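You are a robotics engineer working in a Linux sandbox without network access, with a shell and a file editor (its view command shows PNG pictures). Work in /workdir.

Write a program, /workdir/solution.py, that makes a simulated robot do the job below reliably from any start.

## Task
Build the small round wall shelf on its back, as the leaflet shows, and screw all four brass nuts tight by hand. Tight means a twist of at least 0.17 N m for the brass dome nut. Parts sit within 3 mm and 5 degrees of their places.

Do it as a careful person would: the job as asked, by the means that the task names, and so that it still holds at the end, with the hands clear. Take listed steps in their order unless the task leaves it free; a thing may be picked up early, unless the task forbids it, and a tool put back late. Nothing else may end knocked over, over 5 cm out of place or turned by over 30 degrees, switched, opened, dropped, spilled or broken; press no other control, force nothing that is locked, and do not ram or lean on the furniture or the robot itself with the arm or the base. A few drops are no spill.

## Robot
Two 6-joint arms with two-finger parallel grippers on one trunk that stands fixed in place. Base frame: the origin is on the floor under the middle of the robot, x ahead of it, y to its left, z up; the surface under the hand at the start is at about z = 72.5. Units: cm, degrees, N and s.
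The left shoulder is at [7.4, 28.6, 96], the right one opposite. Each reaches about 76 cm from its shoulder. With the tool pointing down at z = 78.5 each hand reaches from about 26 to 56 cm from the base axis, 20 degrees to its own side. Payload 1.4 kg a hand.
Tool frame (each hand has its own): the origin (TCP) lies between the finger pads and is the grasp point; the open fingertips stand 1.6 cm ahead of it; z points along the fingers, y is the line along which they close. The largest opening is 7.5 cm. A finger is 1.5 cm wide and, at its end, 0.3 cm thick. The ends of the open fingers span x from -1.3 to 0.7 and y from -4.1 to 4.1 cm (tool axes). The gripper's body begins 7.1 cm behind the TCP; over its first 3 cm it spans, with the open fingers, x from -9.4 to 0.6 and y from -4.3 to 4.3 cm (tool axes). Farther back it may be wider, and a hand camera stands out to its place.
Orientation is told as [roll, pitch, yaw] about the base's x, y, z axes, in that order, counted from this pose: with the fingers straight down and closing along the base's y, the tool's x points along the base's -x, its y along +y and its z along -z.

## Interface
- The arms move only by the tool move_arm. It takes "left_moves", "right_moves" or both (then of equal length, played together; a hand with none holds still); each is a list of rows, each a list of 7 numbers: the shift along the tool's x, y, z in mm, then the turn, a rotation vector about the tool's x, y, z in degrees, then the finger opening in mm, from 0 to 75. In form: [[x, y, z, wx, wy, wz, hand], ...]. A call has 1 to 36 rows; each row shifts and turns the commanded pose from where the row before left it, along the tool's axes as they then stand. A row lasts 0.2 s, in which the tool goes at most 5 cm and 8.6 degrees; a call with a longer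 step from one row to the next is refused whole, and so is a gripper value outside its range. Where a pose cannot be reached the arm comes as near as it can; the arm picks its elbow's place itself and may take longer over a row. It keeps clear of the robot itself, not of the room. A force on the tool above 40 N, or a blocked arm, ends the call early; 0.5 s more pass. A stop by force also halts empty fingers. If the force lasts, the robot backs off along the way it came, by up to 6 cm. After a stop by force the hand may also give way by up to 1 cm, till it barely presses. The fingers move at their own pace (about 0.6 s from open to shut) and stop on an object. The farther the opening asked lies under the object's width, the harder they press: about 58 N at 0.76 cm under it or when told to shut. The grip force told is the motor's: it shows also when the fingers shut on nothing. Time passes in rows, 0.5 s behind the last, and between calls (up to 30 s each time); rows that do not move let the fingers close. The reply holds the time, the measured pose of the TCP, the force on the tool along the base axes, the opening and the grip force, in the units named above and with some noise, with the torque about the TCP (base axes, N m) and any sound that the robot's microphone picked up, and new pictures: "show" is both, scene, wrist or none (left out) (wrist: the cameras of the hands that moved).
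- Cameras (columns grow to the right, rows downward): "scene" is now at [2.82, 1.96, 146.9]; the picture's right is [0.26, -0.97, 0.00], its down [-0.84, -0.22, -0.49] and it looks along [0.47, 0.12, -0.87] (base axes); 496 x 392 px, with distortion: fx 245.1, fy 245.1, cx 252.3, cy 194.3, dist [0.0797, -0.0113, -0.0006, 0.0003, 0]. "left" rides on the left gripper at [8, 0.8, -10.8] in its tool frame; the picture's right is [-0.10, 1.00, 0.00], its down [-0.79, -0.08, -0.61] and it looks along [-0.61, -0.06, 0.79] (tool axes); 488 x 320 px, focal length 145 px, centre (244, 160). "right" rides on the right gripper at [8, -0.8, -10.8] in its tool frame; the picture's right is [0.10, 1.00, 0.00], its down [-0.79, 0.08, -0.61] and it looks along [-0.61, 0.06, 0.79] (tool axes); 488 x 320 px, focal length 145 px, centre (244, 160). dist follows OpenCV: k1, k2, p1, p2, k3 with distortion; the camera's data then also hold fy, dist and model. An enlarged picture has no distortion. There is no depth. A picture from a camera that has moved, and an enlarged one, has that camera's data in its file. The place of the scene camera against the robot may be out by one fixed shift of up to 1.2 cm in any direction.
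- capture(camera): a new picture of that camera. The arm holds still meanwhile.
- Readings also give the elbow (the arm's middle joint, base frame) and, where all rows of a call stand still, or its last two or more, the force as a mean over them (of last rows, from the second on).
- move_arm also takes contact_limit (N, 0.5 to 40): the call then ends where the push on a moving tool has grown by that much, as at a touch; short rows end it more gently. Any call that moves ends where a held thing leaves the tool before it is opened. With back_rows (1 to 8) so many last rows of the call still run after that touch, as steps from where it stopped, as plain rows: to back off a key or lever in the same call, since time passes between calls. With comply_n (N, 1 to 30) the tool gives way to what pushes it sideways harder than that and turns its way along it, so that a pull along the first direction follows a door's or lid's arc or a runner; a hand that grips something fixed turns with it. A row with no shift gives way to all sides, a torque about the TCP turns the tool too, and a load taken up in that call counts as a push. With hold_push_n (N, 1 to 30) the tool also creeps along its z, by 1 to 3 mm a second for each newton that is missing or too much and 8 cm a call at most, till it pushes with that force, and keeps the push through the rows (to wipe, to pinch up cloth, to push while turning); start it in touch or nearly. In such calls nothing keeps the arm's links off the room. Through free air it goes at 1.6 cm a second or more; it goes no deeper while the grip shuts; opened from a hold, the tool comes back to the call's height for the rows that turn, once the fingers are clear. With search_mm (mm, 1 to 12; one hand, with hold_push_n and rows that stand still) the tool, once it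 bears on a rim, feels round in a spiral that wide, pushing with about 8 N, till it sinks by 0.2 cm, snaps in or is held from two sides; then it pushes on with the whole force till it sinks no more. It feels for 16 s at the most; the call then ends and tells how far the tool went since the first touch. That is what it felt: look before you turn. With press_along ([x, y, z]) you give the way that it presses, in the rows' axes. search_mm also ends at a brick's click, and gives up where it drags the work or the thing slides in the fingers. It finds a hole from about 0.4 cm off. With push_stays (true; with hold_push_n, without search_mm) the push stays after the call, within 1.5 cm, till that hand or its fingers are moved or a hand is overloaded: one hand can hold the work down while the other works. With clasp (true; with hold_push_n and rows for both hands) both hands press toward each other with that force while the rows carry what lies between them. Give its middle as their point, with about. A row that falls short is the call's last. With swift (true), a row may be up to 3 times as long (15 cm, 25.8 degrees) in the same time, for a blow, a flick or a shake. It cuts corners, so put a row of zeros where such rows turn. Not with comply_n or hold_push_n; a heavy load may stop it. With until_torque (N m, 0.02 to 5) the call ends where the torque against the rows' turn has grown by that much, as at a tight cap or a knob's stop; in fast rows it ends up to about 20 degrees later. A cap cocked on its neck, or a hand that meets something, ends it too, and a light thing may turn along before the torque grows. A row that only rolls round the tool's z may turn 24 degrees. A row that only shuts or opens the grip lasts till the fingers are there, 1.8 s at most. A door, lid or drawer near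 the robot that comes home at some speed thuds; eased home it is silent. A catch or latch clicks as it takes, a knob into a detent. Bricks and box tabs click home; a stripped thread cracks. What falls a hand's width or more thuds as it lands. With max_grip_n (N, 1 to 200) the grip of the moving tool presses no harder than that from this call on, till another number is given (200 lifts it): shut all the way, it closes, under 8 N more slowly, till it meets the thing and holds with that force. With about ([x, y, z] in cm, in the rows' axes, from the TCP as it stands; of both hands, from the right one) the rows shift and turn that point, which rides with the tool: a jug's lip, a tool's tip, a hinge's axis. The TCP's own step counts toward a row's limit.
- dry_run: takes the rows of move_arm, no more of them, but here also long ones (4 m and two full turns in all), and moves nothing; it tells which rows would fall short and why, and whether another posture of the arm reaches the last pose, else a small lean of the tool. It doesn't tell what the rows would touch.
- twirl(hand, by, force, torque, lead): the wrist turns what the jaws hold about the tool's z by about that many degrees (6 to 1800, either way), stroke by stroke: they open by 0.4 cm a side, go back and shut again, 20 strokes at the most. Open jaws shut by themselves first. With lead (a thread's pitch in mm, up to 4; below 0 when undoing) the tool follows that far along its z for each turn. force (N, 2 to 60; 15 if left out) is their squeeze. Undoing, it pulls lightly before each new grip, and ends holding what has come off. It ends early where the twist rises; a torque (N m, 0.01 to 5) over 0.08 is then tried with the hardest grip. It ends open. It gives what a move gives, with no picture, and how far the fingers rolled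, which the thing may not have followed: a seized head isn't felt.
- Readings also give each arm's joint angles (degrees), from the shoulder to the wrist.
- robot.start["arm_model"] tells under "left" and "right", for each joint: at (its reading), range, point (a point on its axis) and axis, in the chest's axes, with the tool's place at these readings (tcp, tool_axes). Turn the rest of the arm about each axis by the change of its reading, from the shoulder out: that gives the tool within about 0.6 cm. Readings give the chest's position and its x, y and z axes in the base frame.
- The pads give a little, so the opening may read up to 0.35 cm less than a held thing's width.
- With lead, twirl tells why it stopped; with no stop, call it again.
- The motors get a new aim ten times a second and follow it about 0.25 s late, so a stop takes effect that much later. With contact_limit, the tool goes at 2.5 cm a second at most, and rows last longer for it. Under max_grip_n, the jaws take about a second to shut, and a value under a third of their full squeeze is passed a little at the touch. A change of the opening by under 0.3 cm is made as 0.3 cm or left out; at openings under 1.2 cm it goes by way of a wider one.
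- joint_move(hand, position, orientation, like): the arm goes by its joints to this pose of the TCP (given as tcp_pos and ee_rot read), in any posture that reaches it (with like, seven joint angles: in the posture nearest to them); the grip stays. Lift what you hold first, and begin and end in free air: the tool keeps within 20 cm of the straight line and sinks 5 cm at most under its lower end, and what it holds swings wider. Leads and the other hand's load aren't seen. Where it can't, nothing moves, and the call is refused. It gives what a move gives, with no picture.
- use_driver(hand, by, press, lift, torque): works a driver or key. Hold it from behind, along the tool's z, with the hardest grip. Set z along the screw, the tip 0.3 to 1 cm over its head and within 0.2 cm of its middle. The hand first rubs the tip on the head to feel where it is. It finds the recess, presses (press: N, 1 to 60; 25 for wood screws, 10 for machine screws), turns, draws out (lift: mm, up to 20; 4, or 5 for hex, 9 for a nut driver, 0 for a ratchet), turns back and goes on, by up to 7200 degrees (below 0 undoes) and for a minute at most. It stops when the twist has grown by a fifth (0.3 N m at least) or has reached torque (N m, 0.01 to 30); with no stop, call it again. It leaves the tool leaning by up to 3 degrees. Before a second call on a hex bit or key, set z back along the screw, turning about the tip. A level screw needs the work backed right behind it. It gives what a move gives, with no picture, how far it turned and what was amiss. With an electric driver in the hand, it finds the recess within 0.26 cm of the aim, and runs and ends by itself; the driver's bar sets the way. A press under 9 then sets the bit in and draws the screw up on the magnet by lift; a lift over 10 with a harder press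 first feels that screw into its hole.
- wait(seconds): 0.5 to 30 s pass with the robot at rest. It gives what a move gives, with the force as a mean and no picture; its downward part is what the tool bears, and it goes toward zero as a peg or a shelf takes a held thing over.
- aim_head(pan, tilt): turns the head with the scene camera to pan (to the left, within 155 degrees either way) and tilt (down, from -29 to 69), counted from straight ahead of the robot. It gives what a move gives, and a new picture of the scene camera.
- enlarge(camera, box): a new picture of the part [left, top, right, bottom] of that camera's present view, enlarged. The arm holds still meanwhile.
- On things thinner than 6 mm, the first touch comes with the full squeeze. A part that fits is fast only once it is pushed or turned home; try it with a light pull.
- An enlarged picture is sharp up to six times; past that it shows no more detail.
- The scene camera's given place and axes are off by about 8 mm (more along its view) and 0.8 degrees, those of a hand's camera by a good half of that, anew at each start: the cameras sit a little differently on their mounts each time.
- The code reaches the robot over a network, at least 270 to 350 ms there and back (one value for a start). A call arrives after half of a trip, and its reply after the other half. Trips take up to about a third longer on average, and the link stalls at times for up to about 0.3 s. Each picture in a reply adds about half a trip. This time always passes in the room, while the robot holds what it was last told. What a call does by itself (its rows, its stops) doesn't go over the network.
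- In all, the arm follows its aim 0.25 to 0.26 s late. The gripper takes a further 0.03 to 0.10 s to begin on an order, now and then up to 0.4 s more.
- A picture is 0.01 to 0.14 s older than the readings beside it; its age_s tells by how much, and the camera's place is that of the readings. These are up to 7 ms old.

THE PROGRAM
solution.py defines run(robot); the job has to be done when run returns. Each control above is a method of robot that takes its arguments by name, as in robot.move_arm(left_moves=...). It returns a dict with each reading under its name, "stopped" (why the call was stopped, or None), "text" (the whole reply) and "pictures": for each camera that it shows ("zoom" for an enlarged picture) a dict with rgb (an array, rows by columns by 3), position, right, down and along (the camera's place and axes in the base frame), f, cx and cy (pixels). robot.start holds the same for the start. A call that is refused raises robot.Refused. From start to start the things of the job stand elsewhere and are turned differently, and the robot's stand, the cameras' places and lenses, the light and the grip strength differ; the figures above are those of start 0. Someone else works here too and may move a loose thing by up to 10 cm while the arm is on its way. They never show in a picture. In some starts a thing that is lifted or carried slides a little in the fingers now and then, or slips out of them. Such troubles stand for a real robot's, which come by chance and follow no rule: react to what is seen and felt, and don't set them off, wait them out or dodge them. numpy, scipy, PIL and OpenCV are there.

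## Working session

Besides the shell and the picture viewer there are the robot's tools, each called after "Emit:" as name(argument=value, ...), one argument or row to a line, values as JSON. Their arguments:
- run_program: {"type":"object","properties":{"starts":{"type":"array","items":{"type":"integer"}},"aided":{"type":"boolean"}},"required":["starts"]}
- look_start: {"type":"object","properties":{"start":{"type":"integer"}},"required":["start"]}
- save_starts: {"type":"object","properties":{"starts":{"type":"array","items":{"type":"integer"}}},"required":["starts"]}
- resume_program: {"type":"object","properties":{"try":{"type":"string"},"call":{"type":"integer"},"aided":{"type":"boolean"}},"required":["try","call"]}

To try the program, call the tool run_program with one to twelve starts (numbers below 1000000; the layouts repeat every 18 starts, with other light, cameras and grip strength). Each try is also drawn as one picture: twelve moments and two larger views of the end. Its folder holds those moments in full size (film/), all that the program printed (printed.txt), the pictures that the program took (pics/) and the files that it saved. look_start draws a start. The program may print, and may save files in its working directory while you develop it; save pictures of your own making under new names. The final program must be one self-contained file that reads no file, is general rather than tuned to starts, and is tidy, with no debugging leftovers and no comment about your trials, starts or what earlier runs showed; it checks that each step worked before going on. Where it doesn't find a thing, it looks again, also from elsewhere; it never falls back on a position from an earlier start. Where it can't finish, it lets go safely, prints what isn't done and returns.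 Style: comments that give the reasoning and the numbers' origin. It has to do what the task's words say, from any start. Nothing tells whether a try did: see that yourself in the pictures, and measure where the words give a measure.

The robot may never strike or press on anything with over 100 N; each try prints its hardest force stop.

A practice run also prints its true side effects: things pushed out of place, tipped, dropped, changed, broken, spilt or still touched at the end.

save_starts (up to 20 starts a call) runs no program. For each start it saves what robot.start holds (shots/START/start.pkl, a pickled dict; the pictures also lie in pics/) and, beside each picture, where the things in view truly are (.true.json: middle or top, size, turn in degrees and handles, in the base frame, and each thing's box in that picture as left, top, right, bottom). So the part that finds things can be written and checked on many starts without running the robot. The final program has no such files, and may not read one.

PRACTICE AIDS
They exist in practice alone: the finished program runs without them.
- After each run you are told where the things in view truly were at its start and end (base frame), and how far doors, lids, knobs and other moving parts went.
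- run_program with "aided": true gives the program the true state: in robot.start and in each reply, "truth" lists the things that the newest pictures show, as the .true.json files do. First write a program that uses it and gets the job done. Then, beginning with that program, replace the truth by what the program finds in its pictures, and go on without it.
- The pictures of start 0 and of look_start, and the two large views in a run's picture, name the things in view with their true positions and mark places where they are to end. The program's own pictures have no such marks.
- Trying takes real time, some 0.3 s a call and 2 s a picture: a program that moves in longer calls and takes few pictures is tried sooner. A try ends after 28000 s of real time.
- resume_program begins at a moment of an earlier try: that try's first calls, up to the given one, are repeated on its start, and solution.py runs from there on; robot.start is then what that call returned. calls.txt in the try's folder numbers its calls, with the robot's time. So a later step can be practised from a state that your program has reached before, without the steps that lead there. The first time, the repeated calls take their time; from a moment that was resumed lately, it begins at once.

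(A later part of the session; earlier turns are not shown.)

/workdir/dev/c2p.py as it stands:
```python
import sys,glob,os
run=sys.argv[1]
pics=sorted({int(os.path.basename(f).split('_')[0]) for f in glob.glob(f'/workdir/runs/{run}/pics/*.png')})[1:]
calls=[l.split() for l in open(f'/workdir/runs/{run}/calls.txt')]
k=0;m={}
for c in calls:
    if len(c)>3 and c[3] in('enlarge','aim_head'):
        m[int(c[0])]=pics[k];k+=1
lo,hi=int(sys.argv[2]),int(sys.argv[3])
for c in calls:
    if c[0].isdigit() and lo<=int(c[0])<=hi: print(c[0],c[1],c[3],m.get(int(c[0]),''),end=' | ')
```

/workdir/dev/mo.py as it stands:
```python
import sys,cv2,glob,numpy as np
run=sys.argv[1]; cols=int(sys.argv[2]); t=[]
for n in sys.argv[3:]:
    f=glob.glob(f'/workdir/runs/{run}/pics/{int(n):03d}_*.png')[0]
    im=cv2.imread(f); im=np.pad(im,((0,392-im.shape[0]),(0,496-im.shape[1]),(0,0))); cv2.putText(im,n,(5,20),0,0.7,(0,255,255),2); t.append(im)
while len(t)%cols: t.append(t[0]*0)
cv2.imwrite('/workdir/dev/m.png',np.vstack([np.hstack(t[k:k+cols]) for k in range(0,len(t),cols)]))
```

View /workdir/dev/m.png

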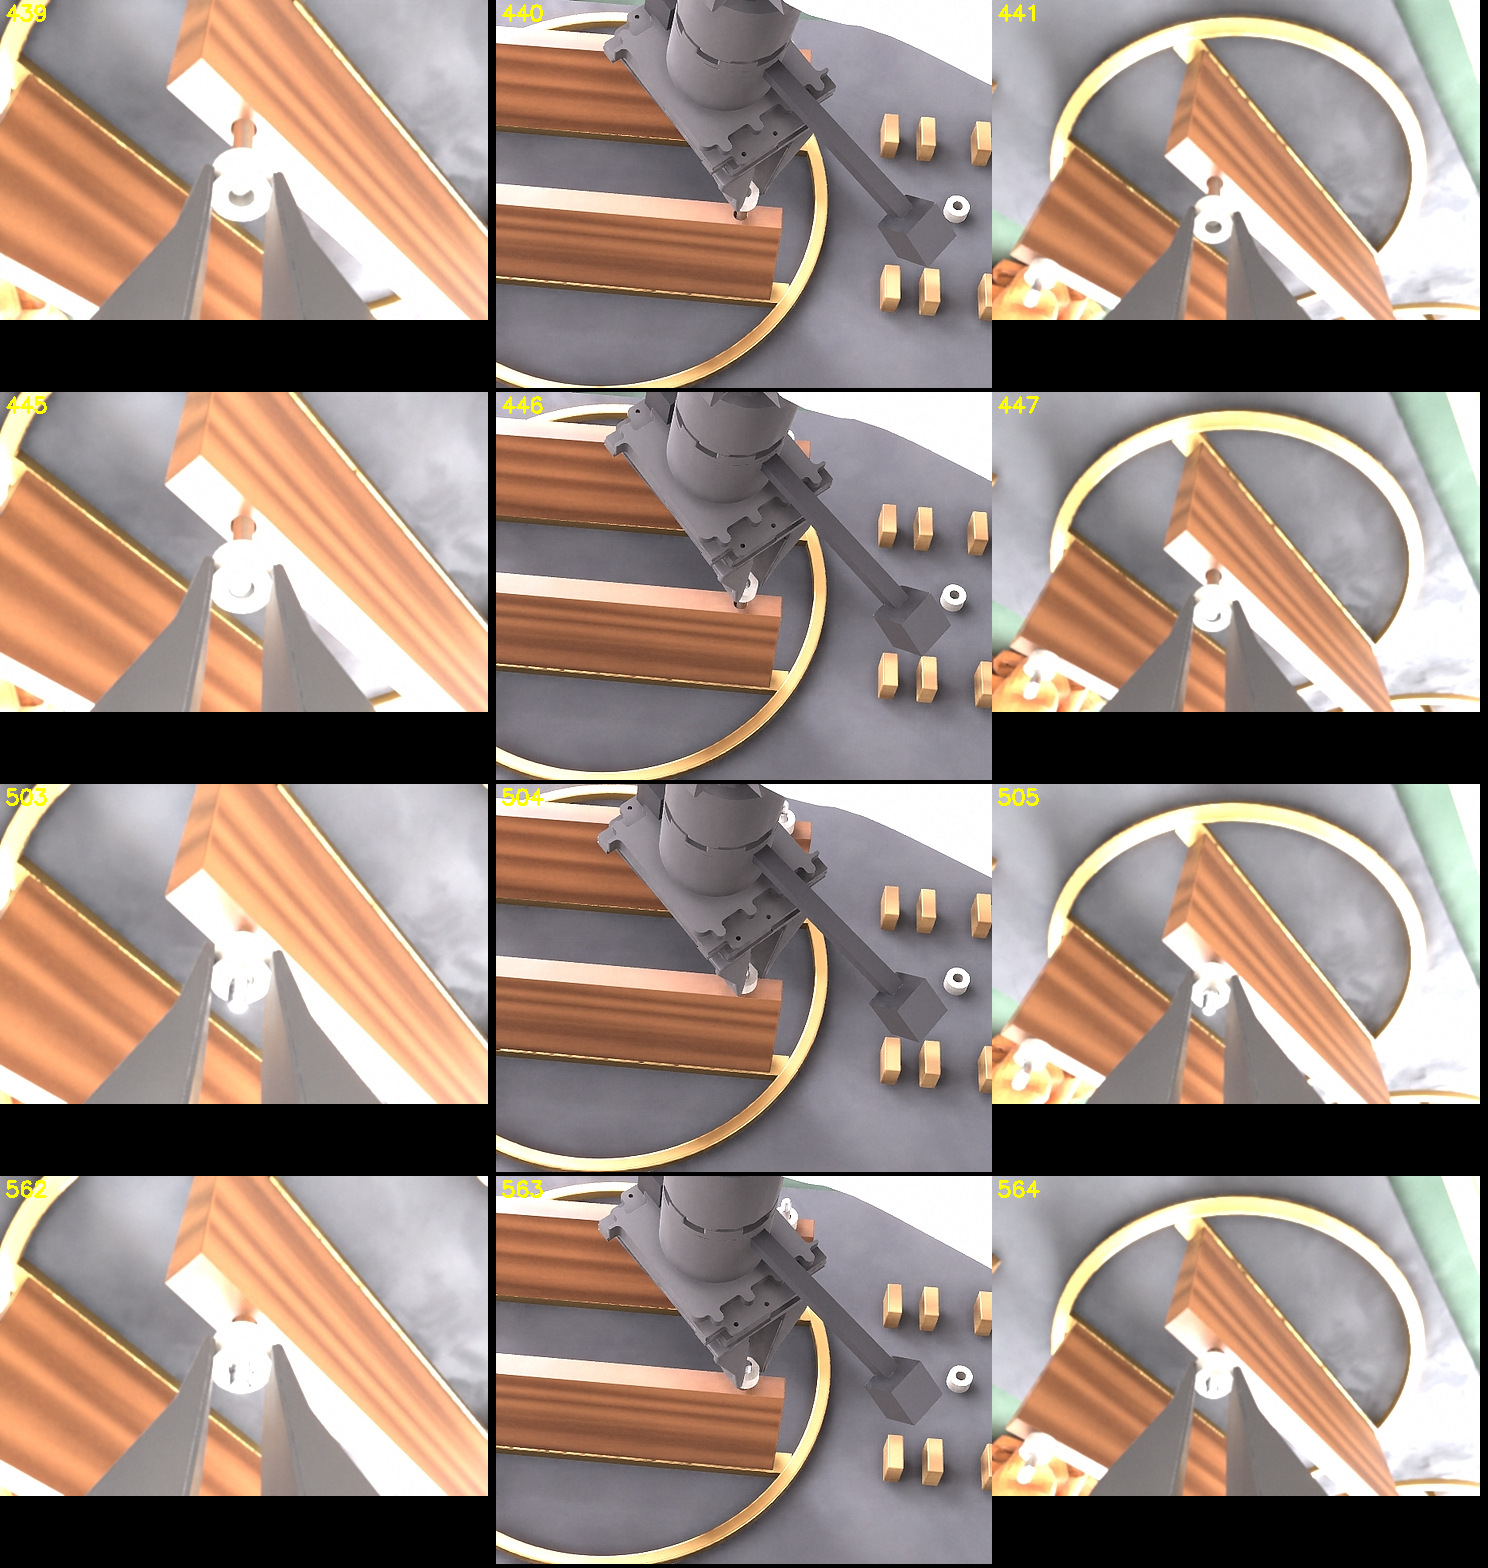

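```bash
cd /workdir; python3 - <<'E'
import cv2,numpy as np
for n,box in ((503,(215,140,270,200)),(562,(215,150,270,210)),(263,(300,250,480,318))):
    im=cv2.imread(f'runs/035_start125/pics/{n}_zoom.png')[box[1]:box[3],box[0]:box[2]].reshape(-1,3)
    print(n,np.percentile(im.min(1),[5,25,50,75,95]))
E
grep -n -E "^(PLANK|BAR_X|ROD_Y|FRONT|HOOP|RING)" src/10_geometry.py; cat runs/035_start127/printed.txt; python3 dev/c2p.py 035_start127 400 470
```

```text
503 [151. 253. 254. 255. 255.]
562 [203. 254. 254. 255. 255.]
263 [ 84.   173.75 216.   254.   255.  ]
126:RING_OUTER, RING_INNER, HOOP_THICK = 15.44, 14.59, 0.82
127:BAR_X, BAR_HALF = (5.0, -7.0), 0.76             # the long bar and the short bar
128:ROD_Y, ROD_RADIUS, ROD_TOP = (11.2, 9.4), 0.29, 13.6
130:PLANK_HALF, PLANK_THICK, PLANK_HIGH = (13.1, 11.9), 1.39, 10.0
135:FRONT_HOOP_REST = 1.77                          # height of the blocks under the front hoop
141:PLANK_SEAT, SPACER_SEAT, FRONT_SEAT, NUT_SEAT = np.cumsum([0.97, PLANK_HIGH, SPACER_HIGH, HOOP_THICK])
143:PLANK_WEIGHT, HOOP_WEIGHT = (1.7, 1.55), 1.7    # N, from how far the wrist sags under each
the far right nut: a part slipped out of the fingers
the far right nut: the hand does not come up from the nut
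The shelf is built and its four nuts are tight.
400 638.3 enlarge 444 | 401 638.7 enlarge 445 | 402 642.2 move_arm  | 403 642.5 enlarge 448 | 404 642.9 enlarge 449 | 405 645.8 move_arm  | 406 646.1 enlarge 451 | 407 646.5 enlarge 452 | 408 652.7 move_arm  | 409 653.0 enlarge 454 | 410 653.4 enlarge 455 | 411 659.5 move_arm  | 412 659.8 enlarge 457 | 413 660.3 enlarge 458 | 414 666.5 move_arm  | 415 666.8 enlarge 460 | 416 667.2 enlarge 461 | 417 669.6 move_arm  | 418 671.9 move_arm  | 419 672.1 enlarge 464 | 420 672.6 enlarge 465 | 421 675.9 move_arm  | 422 681.0 move_arm  | 423 681.3 enlarge 469 | 424 681.7 enlarge 470 | 425 685.2 move_arm  | 426 686.6 move_arm  | 427 688.8 move_arm  | 428 689.1 enlarge 474 | 429 689.5 enlarge 475 | 430 692.9 move_arm  | 431 696.2 move_arm  | 432 696.5 enlarge 478 | 433 696.9 enlarge 479 | 434 700.2 move_arm  | 435 701.6 move_arm  | 436 703.8 move_arm  | 437 704.0 enlarge 483 | 438 704.5 enlarge 484 | 439 708.0 move_arm  | 440 708.2 enlarge 486 | 441 708.7 enlarge 487 | 442 712.0 move_arm  | 443 713.4 enlarge 489 | 444 720.0 move_arm  | 445 724.6 move_arm  | 446 724.9 enlarge 493 | 447 728.5 move_arm  | 448 728.8 enlarge 495 | 449 730.5 move_arm  | 450 732.6 move_arm  | 451 732.9 enlarge 498 | 452 735.2 move_arm  | 453 737.2 move_arm  | 454 737.5 enlarge 501 | 455 739.9 move_arm  | 456 743.6 move_arm  | 457 745.0 move_arm  | 458 746.4 move_arm  | 459 751.0 move_arm  | 460 752.0 joint_move  | 461 752.2 enlarge 508 | 462 752.9 enlarge 509 | 463 753.5 enlarge 510 | 464 755.2 enlarge 511 | 465 760.0 move_arm  | 466 760.2 enlarge 514 | 467 764.5 move_arm  | 468 764.8 enlarge 516 | 469 766.5 move_arm  | 470 768.7 move_arm  | 
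```

```bash
cd /workdir; cat src/30_arm.py
```

```text
# ---------------------------------------------------------------- the arms
# Each joint is a spring between its command and its reading, with dry friction. All
# figures are per joint, shoulder to wrist, from watching the joints follow commands.

STIFFNESS = np.array([80, 80, 80, 5.2, 5.2, 5.2]) * DEG     # N m a degree
DEAD_BAND = np.array([0.4, 1.5, 0.95, 0.75, 0.65, 0.68])    # degrees that a moving joint trails
PULSE_FLOOR = np.array([0.9, 2.9, 1.85, 1.25, 1.1, 1.2])    # a one-row pulse under this moves nothing
PULSE_GAIN = np.array([0.4, 0.9, 0.9, 0.4, 0.4, 0.4])       # degrees moved for each degree beyond it
ELBOW_STRAIGHT = 13.8
# The robot's guard against meeting itself keeps a hand's camera 7 cm from the arm's middle line,
# and takes the gripper for a quarter wider than it is. Commands lead the joints, so more room is left.
GUARD_RADIUS, GUARD_WIDTH, GUARD_ROOM = 7.6, np.array([1, 1.26, 1]), 0.7
WRIST, WRIST_REACH = np.array([-4.4, 0, -20]), 59   # the wrist in the tool's frame, and a bound on its reach
SHOULDER, ELBOW, NOD = np.eye(6)[1:4]   # a degree of the joints that lower the arm, fold it and tip the hand
PAD_GIVE = 0.4                      # the opening reads up to 0.35 cm less than the width held
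ROW_SHIFT, ROW_TURN = 4.8, 8.3      # just under the limits for a row
# A seven-pointed star for the wrist: 3 degrees push about 1 N sideways, too little to shift the work.
WIGGLE = [3 * np.array([0, 0, 0, np.cos(a), np.sin(a), np.sin(3 * a) / 2]) for a in np.arange(7) * 6 * np.pi / 7]


def joint_turns(axes, degrees):
    return Rotation.from_rotvec(axes * (degrees * DEG)[:, None]).as_matrix()


class Arm:
    """One arm: its kinematics, what the pictures taught about its errors, and its moves."""

    JOINTS = [0, 1, 3, 4, 5, 6]     # the readings list a seventh joint, which is locked

    def __init__(self, robot, side):
        self.robot, self.side = robot, side
        start = robot.start
        model, chest = start["arm_model"][side], np.array(start["chest position"])
        self.at, self.limits = np.array(model["at"])[self.JOINTS], np.array(model["range"])[self.JOINTS]
        self.pivots = np.array(model["point"])[self.JOINTS] + chest
        self.axes = unit(np.array(model["axis"])[self.JOINTS])
        self.home = pose(model["tcp"] + chest, Rotation.from_matrix(np.transpose(model["tool_axes"])).as_matrix())
        self.opening, self.held, self.held_width, self.taken_from = 7.5, None, 0.0, None
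        self.load = None                                # (weight in N, its middle in the tool's frame)
        self.bias = np.zeros(6)                         # the middle of each dead band, as found
        self.band, self.floor = DEAD_BAND.copy(), PULSE_FLOOR.copy()
        self.q = self.command = self.at
        self.adrift = True                              # whether `command` may differ from the robot's
        self.stopped = ""                               # why the last call was stopped
        count = self.error_terms(self.at).shape[1]
        self.error, self.error_cov = np.zeros(count), np.eye(count)
        self.tool = Frame(self.home)
        self.read(start)
        self.view = start["pictures"][side]
        mount = inverse(self.read_pose(start)) @ camera_pose(self.view)
        self.camera = Frame(mount, spread(0.45, 0.6), self.tool)
        self.guarded = gripper_points(5.0, mount) * GUARD_WIDTH

    # ---- kinematics

    def chain(self, q):
        """The tool's pose at these joint readings, with a point on each joint's axis and the axis."""
        R, shift, points, axes = np.eye(3), np.zeros(3), [], []
        for point, axis, step in zip(self.pivots, self.axes, joint_turns(self.axes, q - self.at)):
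            points.append(R @ point + shift)
            axes.append(R @ axis)
            R, shift = R @ step, shift + R @ (point - step @ point)
        return pose(shift, R) @ self.home, np.array(points), np.array(axes)

    def jacobian(self, q, at=None):
        """The twist at a point (the TCP if none is given) for a degree of each joint."""
        T, points, axes = self.chain(q)
        return np.r_[np.cross(axes, (T[:3, 3] if at is None else at) - points).T, axes.T] * DEG

    def load_torque(self, q):
        if self.load is None:
            return np.zeros(6)
        weight, middle = self.load
        return self.jacobian(q, apply(self.chain(q)[0], middle))[2] / DEG / 100 * weight

    def error_terms(self, q):
        """The ways in which the true tool may differ from the read one, each scaled to its usual size."""
        T, points, axes = self.chain(q)
        J, R = self.jacobian(q), T[:3, :3]
        # Masses (kg) of elbow, wrist and hand, and how many joints carry each.
        masses = ((points[2], 1.0, 2), (points[3], 1.0, 3), (apply(T, [-4, 0, -10]), 0.8, 6))
        torque = self.load_torque(q) + sum(
            0.1 * mass * np.cross(axes, at - points)[:, 2] * (np.arange(6) < joints) for at, mass, joints in masses)
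        base = np.block([[np.eye(3), np.cross(np.eye(3), T[:3, 3] - points[0]).T * DEG], [0 * R, np.eye(3) * DEG]])
        return np.hstack([
            J * 0.12,                                               # what holds only near this posture
            J * 1.5,                                                # zero errors
            J * torque * [0, 0.15, 0.3, 0.8, 0.8, 0.5],             # sag
            J * np.sin(q * DEG) * 0.8, J * np.cos(q * DEG) * 0.8,   # errors that vary round the turn
            np.block([[R * 0.25, 0 * R], [0 * R, R * 0.6 * DEG]]),  # the gripper's seat
            base * [0.9, 0.9, 0.5, 0.6, 0.6, 0.8]])                 # the arm's stand, as the head sees it

    def predict(self, q):
        """Where the tool truly is at these readings, as far as is known."""
        return twisted(self.chain(q)[0], self.error_terms(q) @ self.error)

    def may_reach(self, T):
        return np.linalg.norm(apply(T, WRIST) - self.pivots[1]) < WRIST_REACH

    def guard_room(self, q):
        """How far the guard is from stopping the hand at the plate, or its camera at the upper arm or its post."""
        T, points, _ = self.chain(q)
        to_camera = apply(T, self.camera.local[:3, 3]) - points[1]
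        to_arm = min(np.linalg.norm(to_camera - link * np.clip(to_camera @ link / (link @ link), 0, 1))
                     for link in (points[2] - points[1], -7 * Z))
        return min(to_arm - GUARD_RADIUS, clearance(apply(T, self.guarded), [PLATE]))

    def plate(self, q):
        """Where the plate is among the things that the pictures place, going by the arm's error in a posture."""
        return placed(PLATE, pose(self.error_terms(q)[:3] @ self.error))

    def unfolded(self, q, room):
        """A posture with the elbow opened as far as it takes to leave the guard so much room."""
        while q[2] > 90 and self.guard_room(q) < room:
            q = q - ELBOW
        return q

    def solve(self, T, seed=None):
        """The readings that put the tool at T, or None if it cannot get there with some room to spare."""
        if not self.may_reach(T):
            return None
        if seed is None:
            to_goal = apply(T, WRIST) - self.pivots[0]
            seed = np.array([np.arctan2(to_goal[1], to_goal[0]) / DEG * self.axes[0, 2], 30, 75, 55, 90, 0])
        low, high = self.limits[:, 0] + 3, self.limits[:, 1] - 3
        low[2] = ELBOW_STRAIGHT + 12
        q, scale = np.clip(seed, low, high), np.array([1, 1, 1, 20, 20, 20])
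        for count in range(21):
            if count % 4 == 0:
                offset = self.error_terms(q) @ self.error
            miss = twist_between(twisted(self.chain(q)[0], offset), T) * scale
            if np.linalg.norm(miss) < 0.01 and count % 4 == 0:
                return q if self.guard_room(q) > GUARD_ROOM else None
            J = self.jacobian(q) * scale[:, None]
            step = np.linalg.solve(J.T @ J + 2e-5 * np.eye(6), J.T @ miss)
            q = np.clip(q + step / max(1, abs(step).max() / 20), low, high)
        return None

    # ---- readings

    def read_pose(self, reply):
        R = Rotation.from_euler("xyz", reply[self.side + "_ee_rot"], degrees=True).as_matrix()
        return pose(reply[self.side + "_tcp_pos"], R @ FINGERS_DOWN)

    def read(self, reply):
        # The angles come in tenths of a degree; the pose, in tenths of a millimetre, sharpens them.
        q = np.array(reply[self.side + "_joint angles"])[self.JOINTS]
        scale = 1 / np.array([0.012, 0.012, 0.012, 0.04 * DEG, 0.04 * DEG, 0.04 * DEG])
        miss = twist_between(self.chain(q)[0], self.read_pose(reply))
        q = q + np.linalg.lstsq(np.r_[self.jacobian(q) * scale[:, None], np.eye(6) / 0.04],
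                                np.r_[miss * scale, np.zeros(6)], rcond=None)[0]
        # What was learnt about this one posture fades as the joints move on.
        moved = np.linalg.norm(q - self.q)
        keep = np.ones(len(self.error))
        keep[:6] = np.exp(-moved / 30 - 0.04 * min(moved / 0.1, 1))
        self.error = self.error * keep
        self.error_cov = self.error_cov * np.outer(keep, keep) + np.diag(1 - keep ** 2)
        self.q, self.width = q, reply[self.side + "_width"]
        self.moment = np.array(reply[self.side + "_moment"])  #D
        self.update_tool()

    def update_tool(self):
        terms = self.error_terms(self.q)
        self.tool.local = self.predict(self.q)
        self.tool.cov = terms @ self.error_cov @ terms.T

    def doubt(self, factor):
        self.error_cov = self.error_cov * factor

    def learn(self):
        """Takes a fit of the tool's frame into the error model (a Kalman update)."""
        terms = self.error_terms(self.q)
        expected = terms @ self.error_cov @ terms.T
        gain = self.error_cov @ terms.T @ np.linalg.inv(expected)
        self.error = self.error + gain @ (twist_between(self.chain(self.q)[0], self.tool.local) - terms @ self.error)
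        self.error_cov = sound(self.error_cov - gain @ (expected - self.tool.cov) @ gain.T)

    def bearing(self, point):
        """The direction from the shoulder to a point, in degrees, and how far it is on the level."""
        x, y, _ = point - self.pivots[0]
        return np.arctan2(y, x) / DEG, np.hypot(x, y)

    def strain(self, poses):
        """A cost for working at these poses, from how near the joints come to their ends."""
        q, cost = None, 0
        for T in poses:
            q = self.solve(T, q)
            if q is None:
                return np.inf
            room = np.minimum(q - self.limits[:, 0], self.limits[:, 1] - q)
            cost = max(cost, max(0, 55 - q[2], q[2] - 140) + 2 * (14 - room).clip(0).sum())
        return cost

    def solids(self):
        """The arm's links and gripper, a little oversize."""
        _, points, _ = self.chain(self.q)
        joints = [*points[1:4], apply(self.tool.T, [-4.4, 0, -12])]
        solids = [placed(solid, self.tool.T) for solid in gripper_solids(self.width)]
        for a, b in zip(joints, joints[1:]):
            along = unit(b - a)
            across = unit(np.cross(along, [0.1, 1, 0.1]))
            box = box_solid([-5, -5, -5], [5, 5, np.linalg.norm(b - a) + 3])
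            solids.append(placed(box, pose(a, np.transpose([np.cross(across, along), across, along]))))
        return solids

    def points(self, width=None):
        """Points over the hand and what it holds, in the tool's frame."""
        points = gripper_points(self.width if width is None else width, self.camera.local)
        if self.held is not None:
            points = np.r_[points, apply(self.held.local, self.held.shape.edges[::9, 0])]
        return points

    # ---- moves

    def resting(self, q):
        """The command under which the joints rest at q in the middle of their dead bands."""
        return q + self.bias + self.load_torque(q) / STIFFNESS

    def play(self, commands, **options):
        """Sends joint commands as rows, one each or more for a long step; returns whether all of them ran."""
        rows, T, stride = [], self.chain(self.command)[0], 3 if options.get("swift") else 1
        for command in commands:
            command = np.clip(command, self.limits[:, 0] + 0.3, self.limits[:, 1] - 0.3)
            step = twist_between(T, self.chain(command)[0])
            length = max(np.linalg.norm(step[:3]) / ROW_SHIFT, np.linalg.norm(step[3:]) / DEG / ROW_TURN)
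            count = 1 + int(1.02 * length / stride)
            for between in np.linspace(self.command, command, count + 1)[1:]:
                following = self.chain(between)[0]
                local = inverse(T) @ following
                rows.append(np.r_[local[:3, 3] * 10, turn_vector(local[:3, :3]) / DEG, self.opening * 10].tolist())
                T = following
            self.command = command
        for first in range(0, len(rows), 36):
            reply = self.robot.move_arm(**{self.side + "_moves": rows[first:first + 36]}, **options)
            self.read(reply)
            self.stopped = reply["stopped"] or ""
            done = not self.stopped and "out of reach" not in reply["text"]
            if not done:
                note('STOPPED', reply["stopped"], [l for l in reply["text"].splitlines() if 'reach' in l], self.q)  #D
                # The robot now commands about the pose that it reads.
                self.command, self.adrift = self.q, True
            if self.held is not None and self.width < self.held_width / 2:
                self.held.attach(None, spread(0.1, 1))
                self.load = self.held = None
                raise Dropped("a part slipped out of the fingers")
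            if not done:
                return False
        return True

    def jump(self, q):
        """Goes to a posture through free air. The goal is absolute, so the command is known afterwards."""
        T = self.chain(q)[0]
        angles = Rotation.from_matrix(T[:3, :3] @ FINGERS_DOWN).as_euler("xyz", degrees=True)
        reply = self.robot.joint_move(hand=self.side, position=T[:3, 3].tolist(), orientation=angles.tolist(),
                                      like=np.insert(q, 2, 0).tolist())
        self.command, self.bias, self.adrift = q, np.zeros(6), False
        self.read(reply)

    def follow(self, path, free=True, push=0.0, wiggle=False, **options):
        """Runs through postures, one a row, leading each joint by its friction, and comes to rest.

        In `free` air, whatever a joint falls short by is taken into its bias.
        On the way the big joints `push` down with so many newtons. A `wiggle` goes on a while at the end.
        """
        path = np.array([self.q, *path])
        ahead = path[np.minimum(np.arange(1, len(path)) + 1, len(path) - 1)] - path[:-1]
        way = np.where(abs(ahead) > 0.01, np.sign(ahead), 0) * (np.ptp(path, axis=0) > 0.15)
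        lead = -push * self.jacobian(self.q)[2] / DEG / 100 / STIFFNESS * [1, 1, 1, 0, 0, 0]
        commands = [self.resting(q) + self.band * w + lead for q, w in zip(path[1:], way)]
        if wiggle:
            commands = [command + WIGGLE[row // 2 % 7]
                        for row, command in enumerate(commands + commands[-1:] * 14)] + commands[-1:]
        done = self.play(commands + commands[-1:] * 3 + [self.resting(path[-1])], **options)
        dlog(self, path, way[-1], commands[-1], free)  #D
        if done and free:
            short = np.clip(path[-1] - self.q, -1.5, 1.5)
            self.bias += 0.55 * short
            self.band = np.clip(self.band + 0.12 * short * way[-1], 0.6 * DEAD_BAND, 1.8 * DEAD_BAND)
        return done

    def ramp(self, start, end, speed=3.0):
        """Postures from one to another, about `speed` cm or twice as many degrees a row, easing in at the end."""
        step = twist_between(self.chain(start)[0], self.chain(end)[0])
        length = max(np.linalg.norm(step[:3]), np.linalg.norm(step[3:]) / DEG / 2, abs(end - start).max() / 2)
        count = int(length / speed) + 2
        shares = np.r_[np.arange(1, count - 1), count - 1.3, count - 1] / (count - 1)
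        return [start + share * (end - start) for share in shares]

    def line(self, T, speed=1.5, start=None):
        """Postures along a straight line of the tool to T, as far as it is in reach."""
        start = q = self.q if start is None else start
        begin, path = self.predict(q), []
        step = twist_between(begin, T)
        count = 1 + int(max(np.linalg.norm(step[:3]), np.linalg.norm(step[3:]) / DEG / 2) / speed)
        for k in range(1, count + 1):
            q = self.solve(twisted(begin, step * k / count), q)
            if q is None:
                break
            path.append(q)
        return path or [start]

    def lowest(self, q):
        """The height of the lowest point of the hand and what it holds, in a posture."""
        return apply(self.predict(q), self.points())[:, 2].min()

    def rise(self, q, height, speed=2.0):
        """Postures that take the hand straight up till all of it is above a height; out of reach, on an arc."""
        lack = height - self.lowest(q)
        path = [q] + (self.line(shifted(self.predict(q), lack * Z), speed, q) if lack > 0.3 else [])
        while self.lowest(path[-1]) < height - 0.4 and len(path) < 25:
            path.append(self.unfolded(path[-1] - 2 * SHOULDER, GUARD_ROOM))
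        return path

    def pulse(self, step):
        """Moves joints by fractions of a degree: a command held would stick, then slip too far."""
        before, way = self.q, np.sign(step) * (abs(step) > 0.035)
        kick = way * (self.floor + abs(step) / PULSE_GAIN)
        self.play([self.resting(before), self.resting(before) + kick, self.resting(before + step * abs(way))])
        moved = (self.q - before) * way
        lack = np.where(moved > 0.05, (abs(step) - moved) / PULSE_GAIN, 0.25 + abs(step)).clip(-1, 1)
        self.bias += 0.45 * lack * way
        self.floor = np.clip(self.floor + 0.2 * lack * abs(way), 0.6 * PULSE_FLOOR, 1.8 * PULSE_FLOOR)

    def miss(self, T, at, gap=None):
        """The twist that a point of the tool lacks to be at T, and how the joints change it.

        With a `gap`, the tool is to stand that far above T, on the arc along which the
        shoulder alone will lower it.
        """
        here = apply(self.tool.T, at)
        miss, J = np.r_[apply(T, at) - here, twist_between(self.tool.T, T)[3:]], self.jacobian(self.q, here)
        if gap is not None:
            along_arc = np.eye(6) - np.outer(J[:, 1] / J[2, 1] * [1, 1, 0, 1, 1, 1], np.eye(6)[2])
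            miss, J = along_arc @ miss + gap * np.eye(6)[2], along_arc @ J
        return miss, J

    def settle(self, T, tolerance, at=np.zeros(3), gap=None, tries=7):
        """Steers by the readings till the tool is at T within a tolerance (three shifts, three turns).

        The wrist moves finely and the big joints in jumps, so as few of those as will do are used.
        """
        scale = 1 / (np.array(tolerance) * [1, 1, 1, DEG, DEG, DEG])
        for attempt in range(tries + 1):
            miss, J = self.miss(T, at, gap)
            miss, J = miss * scale, J * scale[:, None]
            note('   settle', miss / scale / [1, 1, 1, DEG, DEG, DEG])  #D
            if abs(miss).max() < 1 or attempt == tries:
                return abs(miss).max()
            for joints in ([3, 4, 5], [2, 3, 4, 5], [0, 2, 3, 4, 5], range(6)):
                step, part = np.zeros(6), J[:, joints]
                step[joints] = np.linalg.solve(part.T @ part + 0.02 * np.eye(len(joints)), part.T @ miss)
                if abs(miss - J @ step).max() < 0.75:
                    break
            before = self.q  #D
            if abs(step).max() > 1.3:
                self.follow(self.ramp(self.q, self.q + step / max(1, abs(step).max() / 12)))
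            else:
                self.pulse(step)
            note('      step', step, 'got', self.q - before)  #D

    def grip(self, part, width, weight, middle):
        """Shuts the fingers on a part that is so wide; returns whether they found it."""
        self.set_opening(0, 5)
        note('width', self.width)  #D
        if abs(self.width - width) > PAD_GIVE:
            return False
        self.taken_from = part.T, self.q
        part.attach(self.tool, spread([0.15, 0.15, 0.15], [1, 1, 1]))
        self.held, self.held_width, self.load = part, self.width, (weight, apply(part.local, middle))
        return True

    def let_go(self, opening):
        """Takes the strain off the joints, so that the hand does not spring away, and opens."""
        if self.held is not None:
            self.held.attach(None, spread(0.1, 1))
        self.load = self.held = None
        if abs(self.command - self.resting(self.q)).max() > 0.8:
            self.play([self.resting(self.q)] * 2)
        self.set_opening(opening)

    def lift(self, height, speed=1.5):
        self.follow(self.rise(self.q, self.lowest(self.q) + height, speed))

    def set_opening(self, opening, rows=2):
        self.opening = opening
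        self.play([self.command] * rows)
```

```bash
cd /workdir; awk '/joint_move/{print}' runs/035_start127/calls.txt | tr '\n' ';'; echo; python3 dev/c2p.py 035_start127 470 720 | fold -w 4000
```

```text
2 5.9 s joint_move;8 14.7 s joint_move;460 752.0 s joint_move;747 1350.7 s joint_move;977 1859.1 s joint_move;1261 2457.3 s joint_move;1523 3029.2 s joint_move;1542 3065.1 s joint_move;1563 3104.1 s joint_move;1581 3136.0 s joint_move;
470 768.7 move_arm  | 471 769.0 enlarge 519 | 472 771.2 move_arm  | 473 771.5 enlarge 521 | 474 774.0 move_arm  | 475 780.3 move_arm  | 476 780.6 enlarge 524 | 477 781.0 enlarge 525 | 478 781.4 enlarge 526 | 479 784.4 move_arm  | 480 786.8 move_arm  | 481 787.1 enlarge 529 | 482 787.5 enlarge 530 | 483 790.0 move_arm  | 484 791.4 move_arm  | 485 793.4 move_arm  | 486 794.8 move_arm  | 487 796.2 move_arm  | 488 797.5 move_arm  | 489 798.9 move_arm  | 490 799.2 enlarge 538 | 491 799.7 enlarge 539 | 492 801.5 move_arm  | 493 801.8 enlarge 542 | 494 802.2 enlarge 543 | 495 805.1 move_arm  | 496 805.4 enlarge 545 | 497 805.8 enlarge 546 | 498 813.3 move_arm  | 499 815.5 move_arm  | 500 815.8 enlarge 549 | 501 816.2 enlarge 550 | 502 816.6 enlarge 551 | 503 819.1 move_arm  | 504 823.5 move_arm  | 505 825.3 move_arm  | 506 827.5 move_arm  | 507 831.1 move_arm  | 508 833.7 move_arm  | 509 834.0 enlarge 558 | 510 834.4 enlarge 559 | 511 834.8 enlarge 560 | 512 837.7 move_arm  | 513 839.1 move_arm  | 514 848.6 move_arm  | 515 849.7 move_arm  | 516 851.1 move_arm  | 517 853.3 move_arm  | 518 857.0 move_arm  | 519 859.6 move_arm  | 520 859.8 enlarge 570 | 521 860.3 enlarge 571 | 522 860.7 enlarge 572 | 523 863.0 move_arm  | 524 864.4 move_arm  | 525 872.5 move_arm  | 526 873.7 move_arm  | 527 875.1 move_arm  | 528 877.3 move_arm  | 529 880.9 move_arm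  | 530 883.5 move_arm  | 531 883.8 enlarge 581 | 532 884.2 enlarge 582 | 533 884.6 enlarge 583 | 534 886.9 move_arm  | 535 895.4 move_arm  | 536 896.6 move_arm  | 537 898.4 move_arm  | 538 900.6 move_arm  | 539 904.3 move_arm  | 540 906.9 move_arm  | 541 907.1 enlarge 592 | 542 907.6 enlarge 593 | 543 908.0 enlarge 594 | 544 910.3 move_arm  | 545 918.0 move_arm  | 546 919.1 move_arm  | 547 921.0 move_arm  | 548 923.1 move_arm  | 549 926.9 move_arm  | 550 929.5 move_arm  | 551 929.8 enlarge 602 | 552 930.2 enlarge 603 | 553 930.6 enlarge 604 | 554 933.0 move_arm  | 555 934.4 move_arm  | 556 935.8 move_arm  | 557 944.6 move_arm  | 558 945.8 move_arm  | 559 947.6 move_arm  | 560 949.8 move_arm  | 561 953.6 move_arm  | 562 956.2 move_arm  | 563 956.5 enlarge 615 | 564 957.0 enlarge 616 | 565 957.4 enlarge 617 | 566 959.7 move_arm  | 567 961.1 move_arm  | 568 962.5 move_arm  | 569 963.9 move_arm  | 570 965.3 move_arm  | 571 966.7 move_arm  | 572 974.7 move_arm  | 573 975.9 move_arm  | 574 977.3 move_arm  | 575 979.5 move_arm  | 576 983.1 move_arm  | 577 985.7 move_arm  | 578 986.0 enlarge 630 | 579 986.4 enlarge 631 | 580 986.9 enlarge 632 | 581 989.7 move_arm  | 582 998.3 move_arm  | 583 999.5 move_arm  | 584 1001.3 move_arm  | 585 1003.5 move_arm  | 586 1007.1 move_arm  | 587 1009.5 move_arm  | 588 1009.8 enlarge 641 | 589 1010.2 enlarge 642 | 590 1010.7 enlarge 643 | 591 1013.0 move_arm  | 592 1014.4 move_arm  | 593 1023.3 move_arm  | 594 1024.5 move_arm  | 595 1025.8 move_arm  | 596 1028.1 move_arm  | 597 1031.7 move_arm  | 598 1034.3 move_arm  | 599 1034.6 enlarge 652 | 600 1035.0 enlarge 653 | 601 1035.4 enlarge 654 | 602 1037.7 move_arm  | 603 1039.1 move_arm  | 604 1047.8 move_arm  | 605 1049.0 move_arm  | 606 1050.8 move_arm  | 607 1053.0 move_arm  | 608 1056.6 move_arm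  | 609 1059.2 move_arm  | 610 1059.5 enlarge 664 | 611 1059.9 enlarge 665 | 612 1060.3 enlarge 666 | 613 1062.6 move_arm  | 614 1071.0 move_arm  | 615 1072.2 move_arm  | 616 1074.0 move_arm  | 617 1076.2 move_arm  | 618 1079.8 move_arm  | 619 1082.2 move_arm  | 620 1082.5 enlarge 674 | 621 1083.0 enlarge 675 | 622 1083.4 enlarge 676 | 623 1085.6 move_arm  | 624 1087.4 move_arm  | 625 1096.6 move_arm  | 626 1097.8 move_arm  | 627 1100.1 move_arm  | 628 1102.3 move_arm  | 629 1106.1 move_arm  | 630 1108.5 move_arm  | 631 1108.8 enlarge 686 | 632 1109.2 enlarge 687 | 633 1109.7 enlarge 688 | 634 1112.5 move_arm  | 635 1113.9 move_arm  | 636 1115.3 move_arm  | 637 1124.5 move_arm  | 638 1125.7 move_arm  | 639 1127.1 move_arm  | 640 1129.3 move_arm  | 641 1133.1 move_arm  | 642 1135.7 move_arm  | 643 1136.0 enlarge 698 | 644 11
36.4 enlarge 699 | 645 1136.9 enlarge 700 | 646 1139.7 move_arm  | 647 1141.3 move_arm  | 648 1148.6 move_arm  | 649 1149.7 move_arm  | 650 1151.5 move_arm  | 651 1153.5 move_arm  | 652 1155.3 move_arm  | 653 1159.0 move_arm  | 654 1161.6 move_arm  | 655 1161.8 enlarge 710 | 656 1162.3 enlarge 711 | 657 1162.7 enlarge 712 | 658 1165.6 move_arm  | 659 1167.0 move_arm  | 660 1168.4 move_arm  | 661 1169.8 move_arm  | 662 1171.6 move_arm  | 663 1180.4 move_arm  | 664 1181.5 move_arm  | 665 1183.8 move_arm  | 666 1185.7 move_arm  | 667 1187.5 move_arm  | 668 1189.2 move_arm  | 669 1191.0 move_arm  | 670 1192.8 move_arm  | 671 1200.1 move_arm  | 672 1200.4 enlarge 728 | 673 1201.0 enlarge 729 | 674 1201.7 enlarge 730 | 675 1209.1 move_arm  | 676 1209.3 enlarge 732 | 677 1209.8 enlarge 733 | 678 1210.2 enlarge 734 | 679 1213.5 move_arm  | 680 1216.0 move_arm  | 681 1216.3 enlarge 737 | 682 1216.8 enlarge 738 | 683 1217.2 enlarge 739 | 684 1219.5 move_arm  |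 685 1220.9 move_arm  | 686 1222.3 move_arm  | 687 1223.7 move_arm  | 688 1225.0 move_arm  | 689 1232.9 move_arm  | 690 1234.1 move_arm  | 691 1235.9 move_arm  | 692 1238.1 move_arm  | 693 1241.3 move_arm  | 694 1243.7 move_arm  | 695 1244.0 enlarge 752 | 696 1244.4 enlarge 753 | 697 1244.8 enlarge 754 | 698 1247.2 move_arm  | 699 1254.3 move_arm  | 700 1255.7 move_arm  | 701 1257.9 move_arm  | 702 1261.1 move_arm  | 703 1263.7 move_arm  | 704 1264.0 enlarge 761 | 705 1264.4 enlarge 762 | 706 1264.9 enlarge 763 | 707 1267.2 move_arm  | 708 1268.6 move_arm  | 709 1275.2 move_arm  | 710 1277.0 move_arm  | 711 1279.2 move_arm  | 712 1282.4 move_arm  | 713 1285.0 move_arm  | 714 1285.3 enlarge 771 | 715 1285.8 enlarge 772 | 716 1286.2 enlarge 773 | 717 1288.6 move_arm  | 718 1295.7 move_arm  | 719 1297.5 move_arm  | 720 1299.7 move_arm  | 
```

```bash
cd /workdir; python3 dev/mo.py 035_start127 4 675 687 699 711 710 712 728 729 730 732 733 734 753 762 772 508
```

```text
(no output)
```

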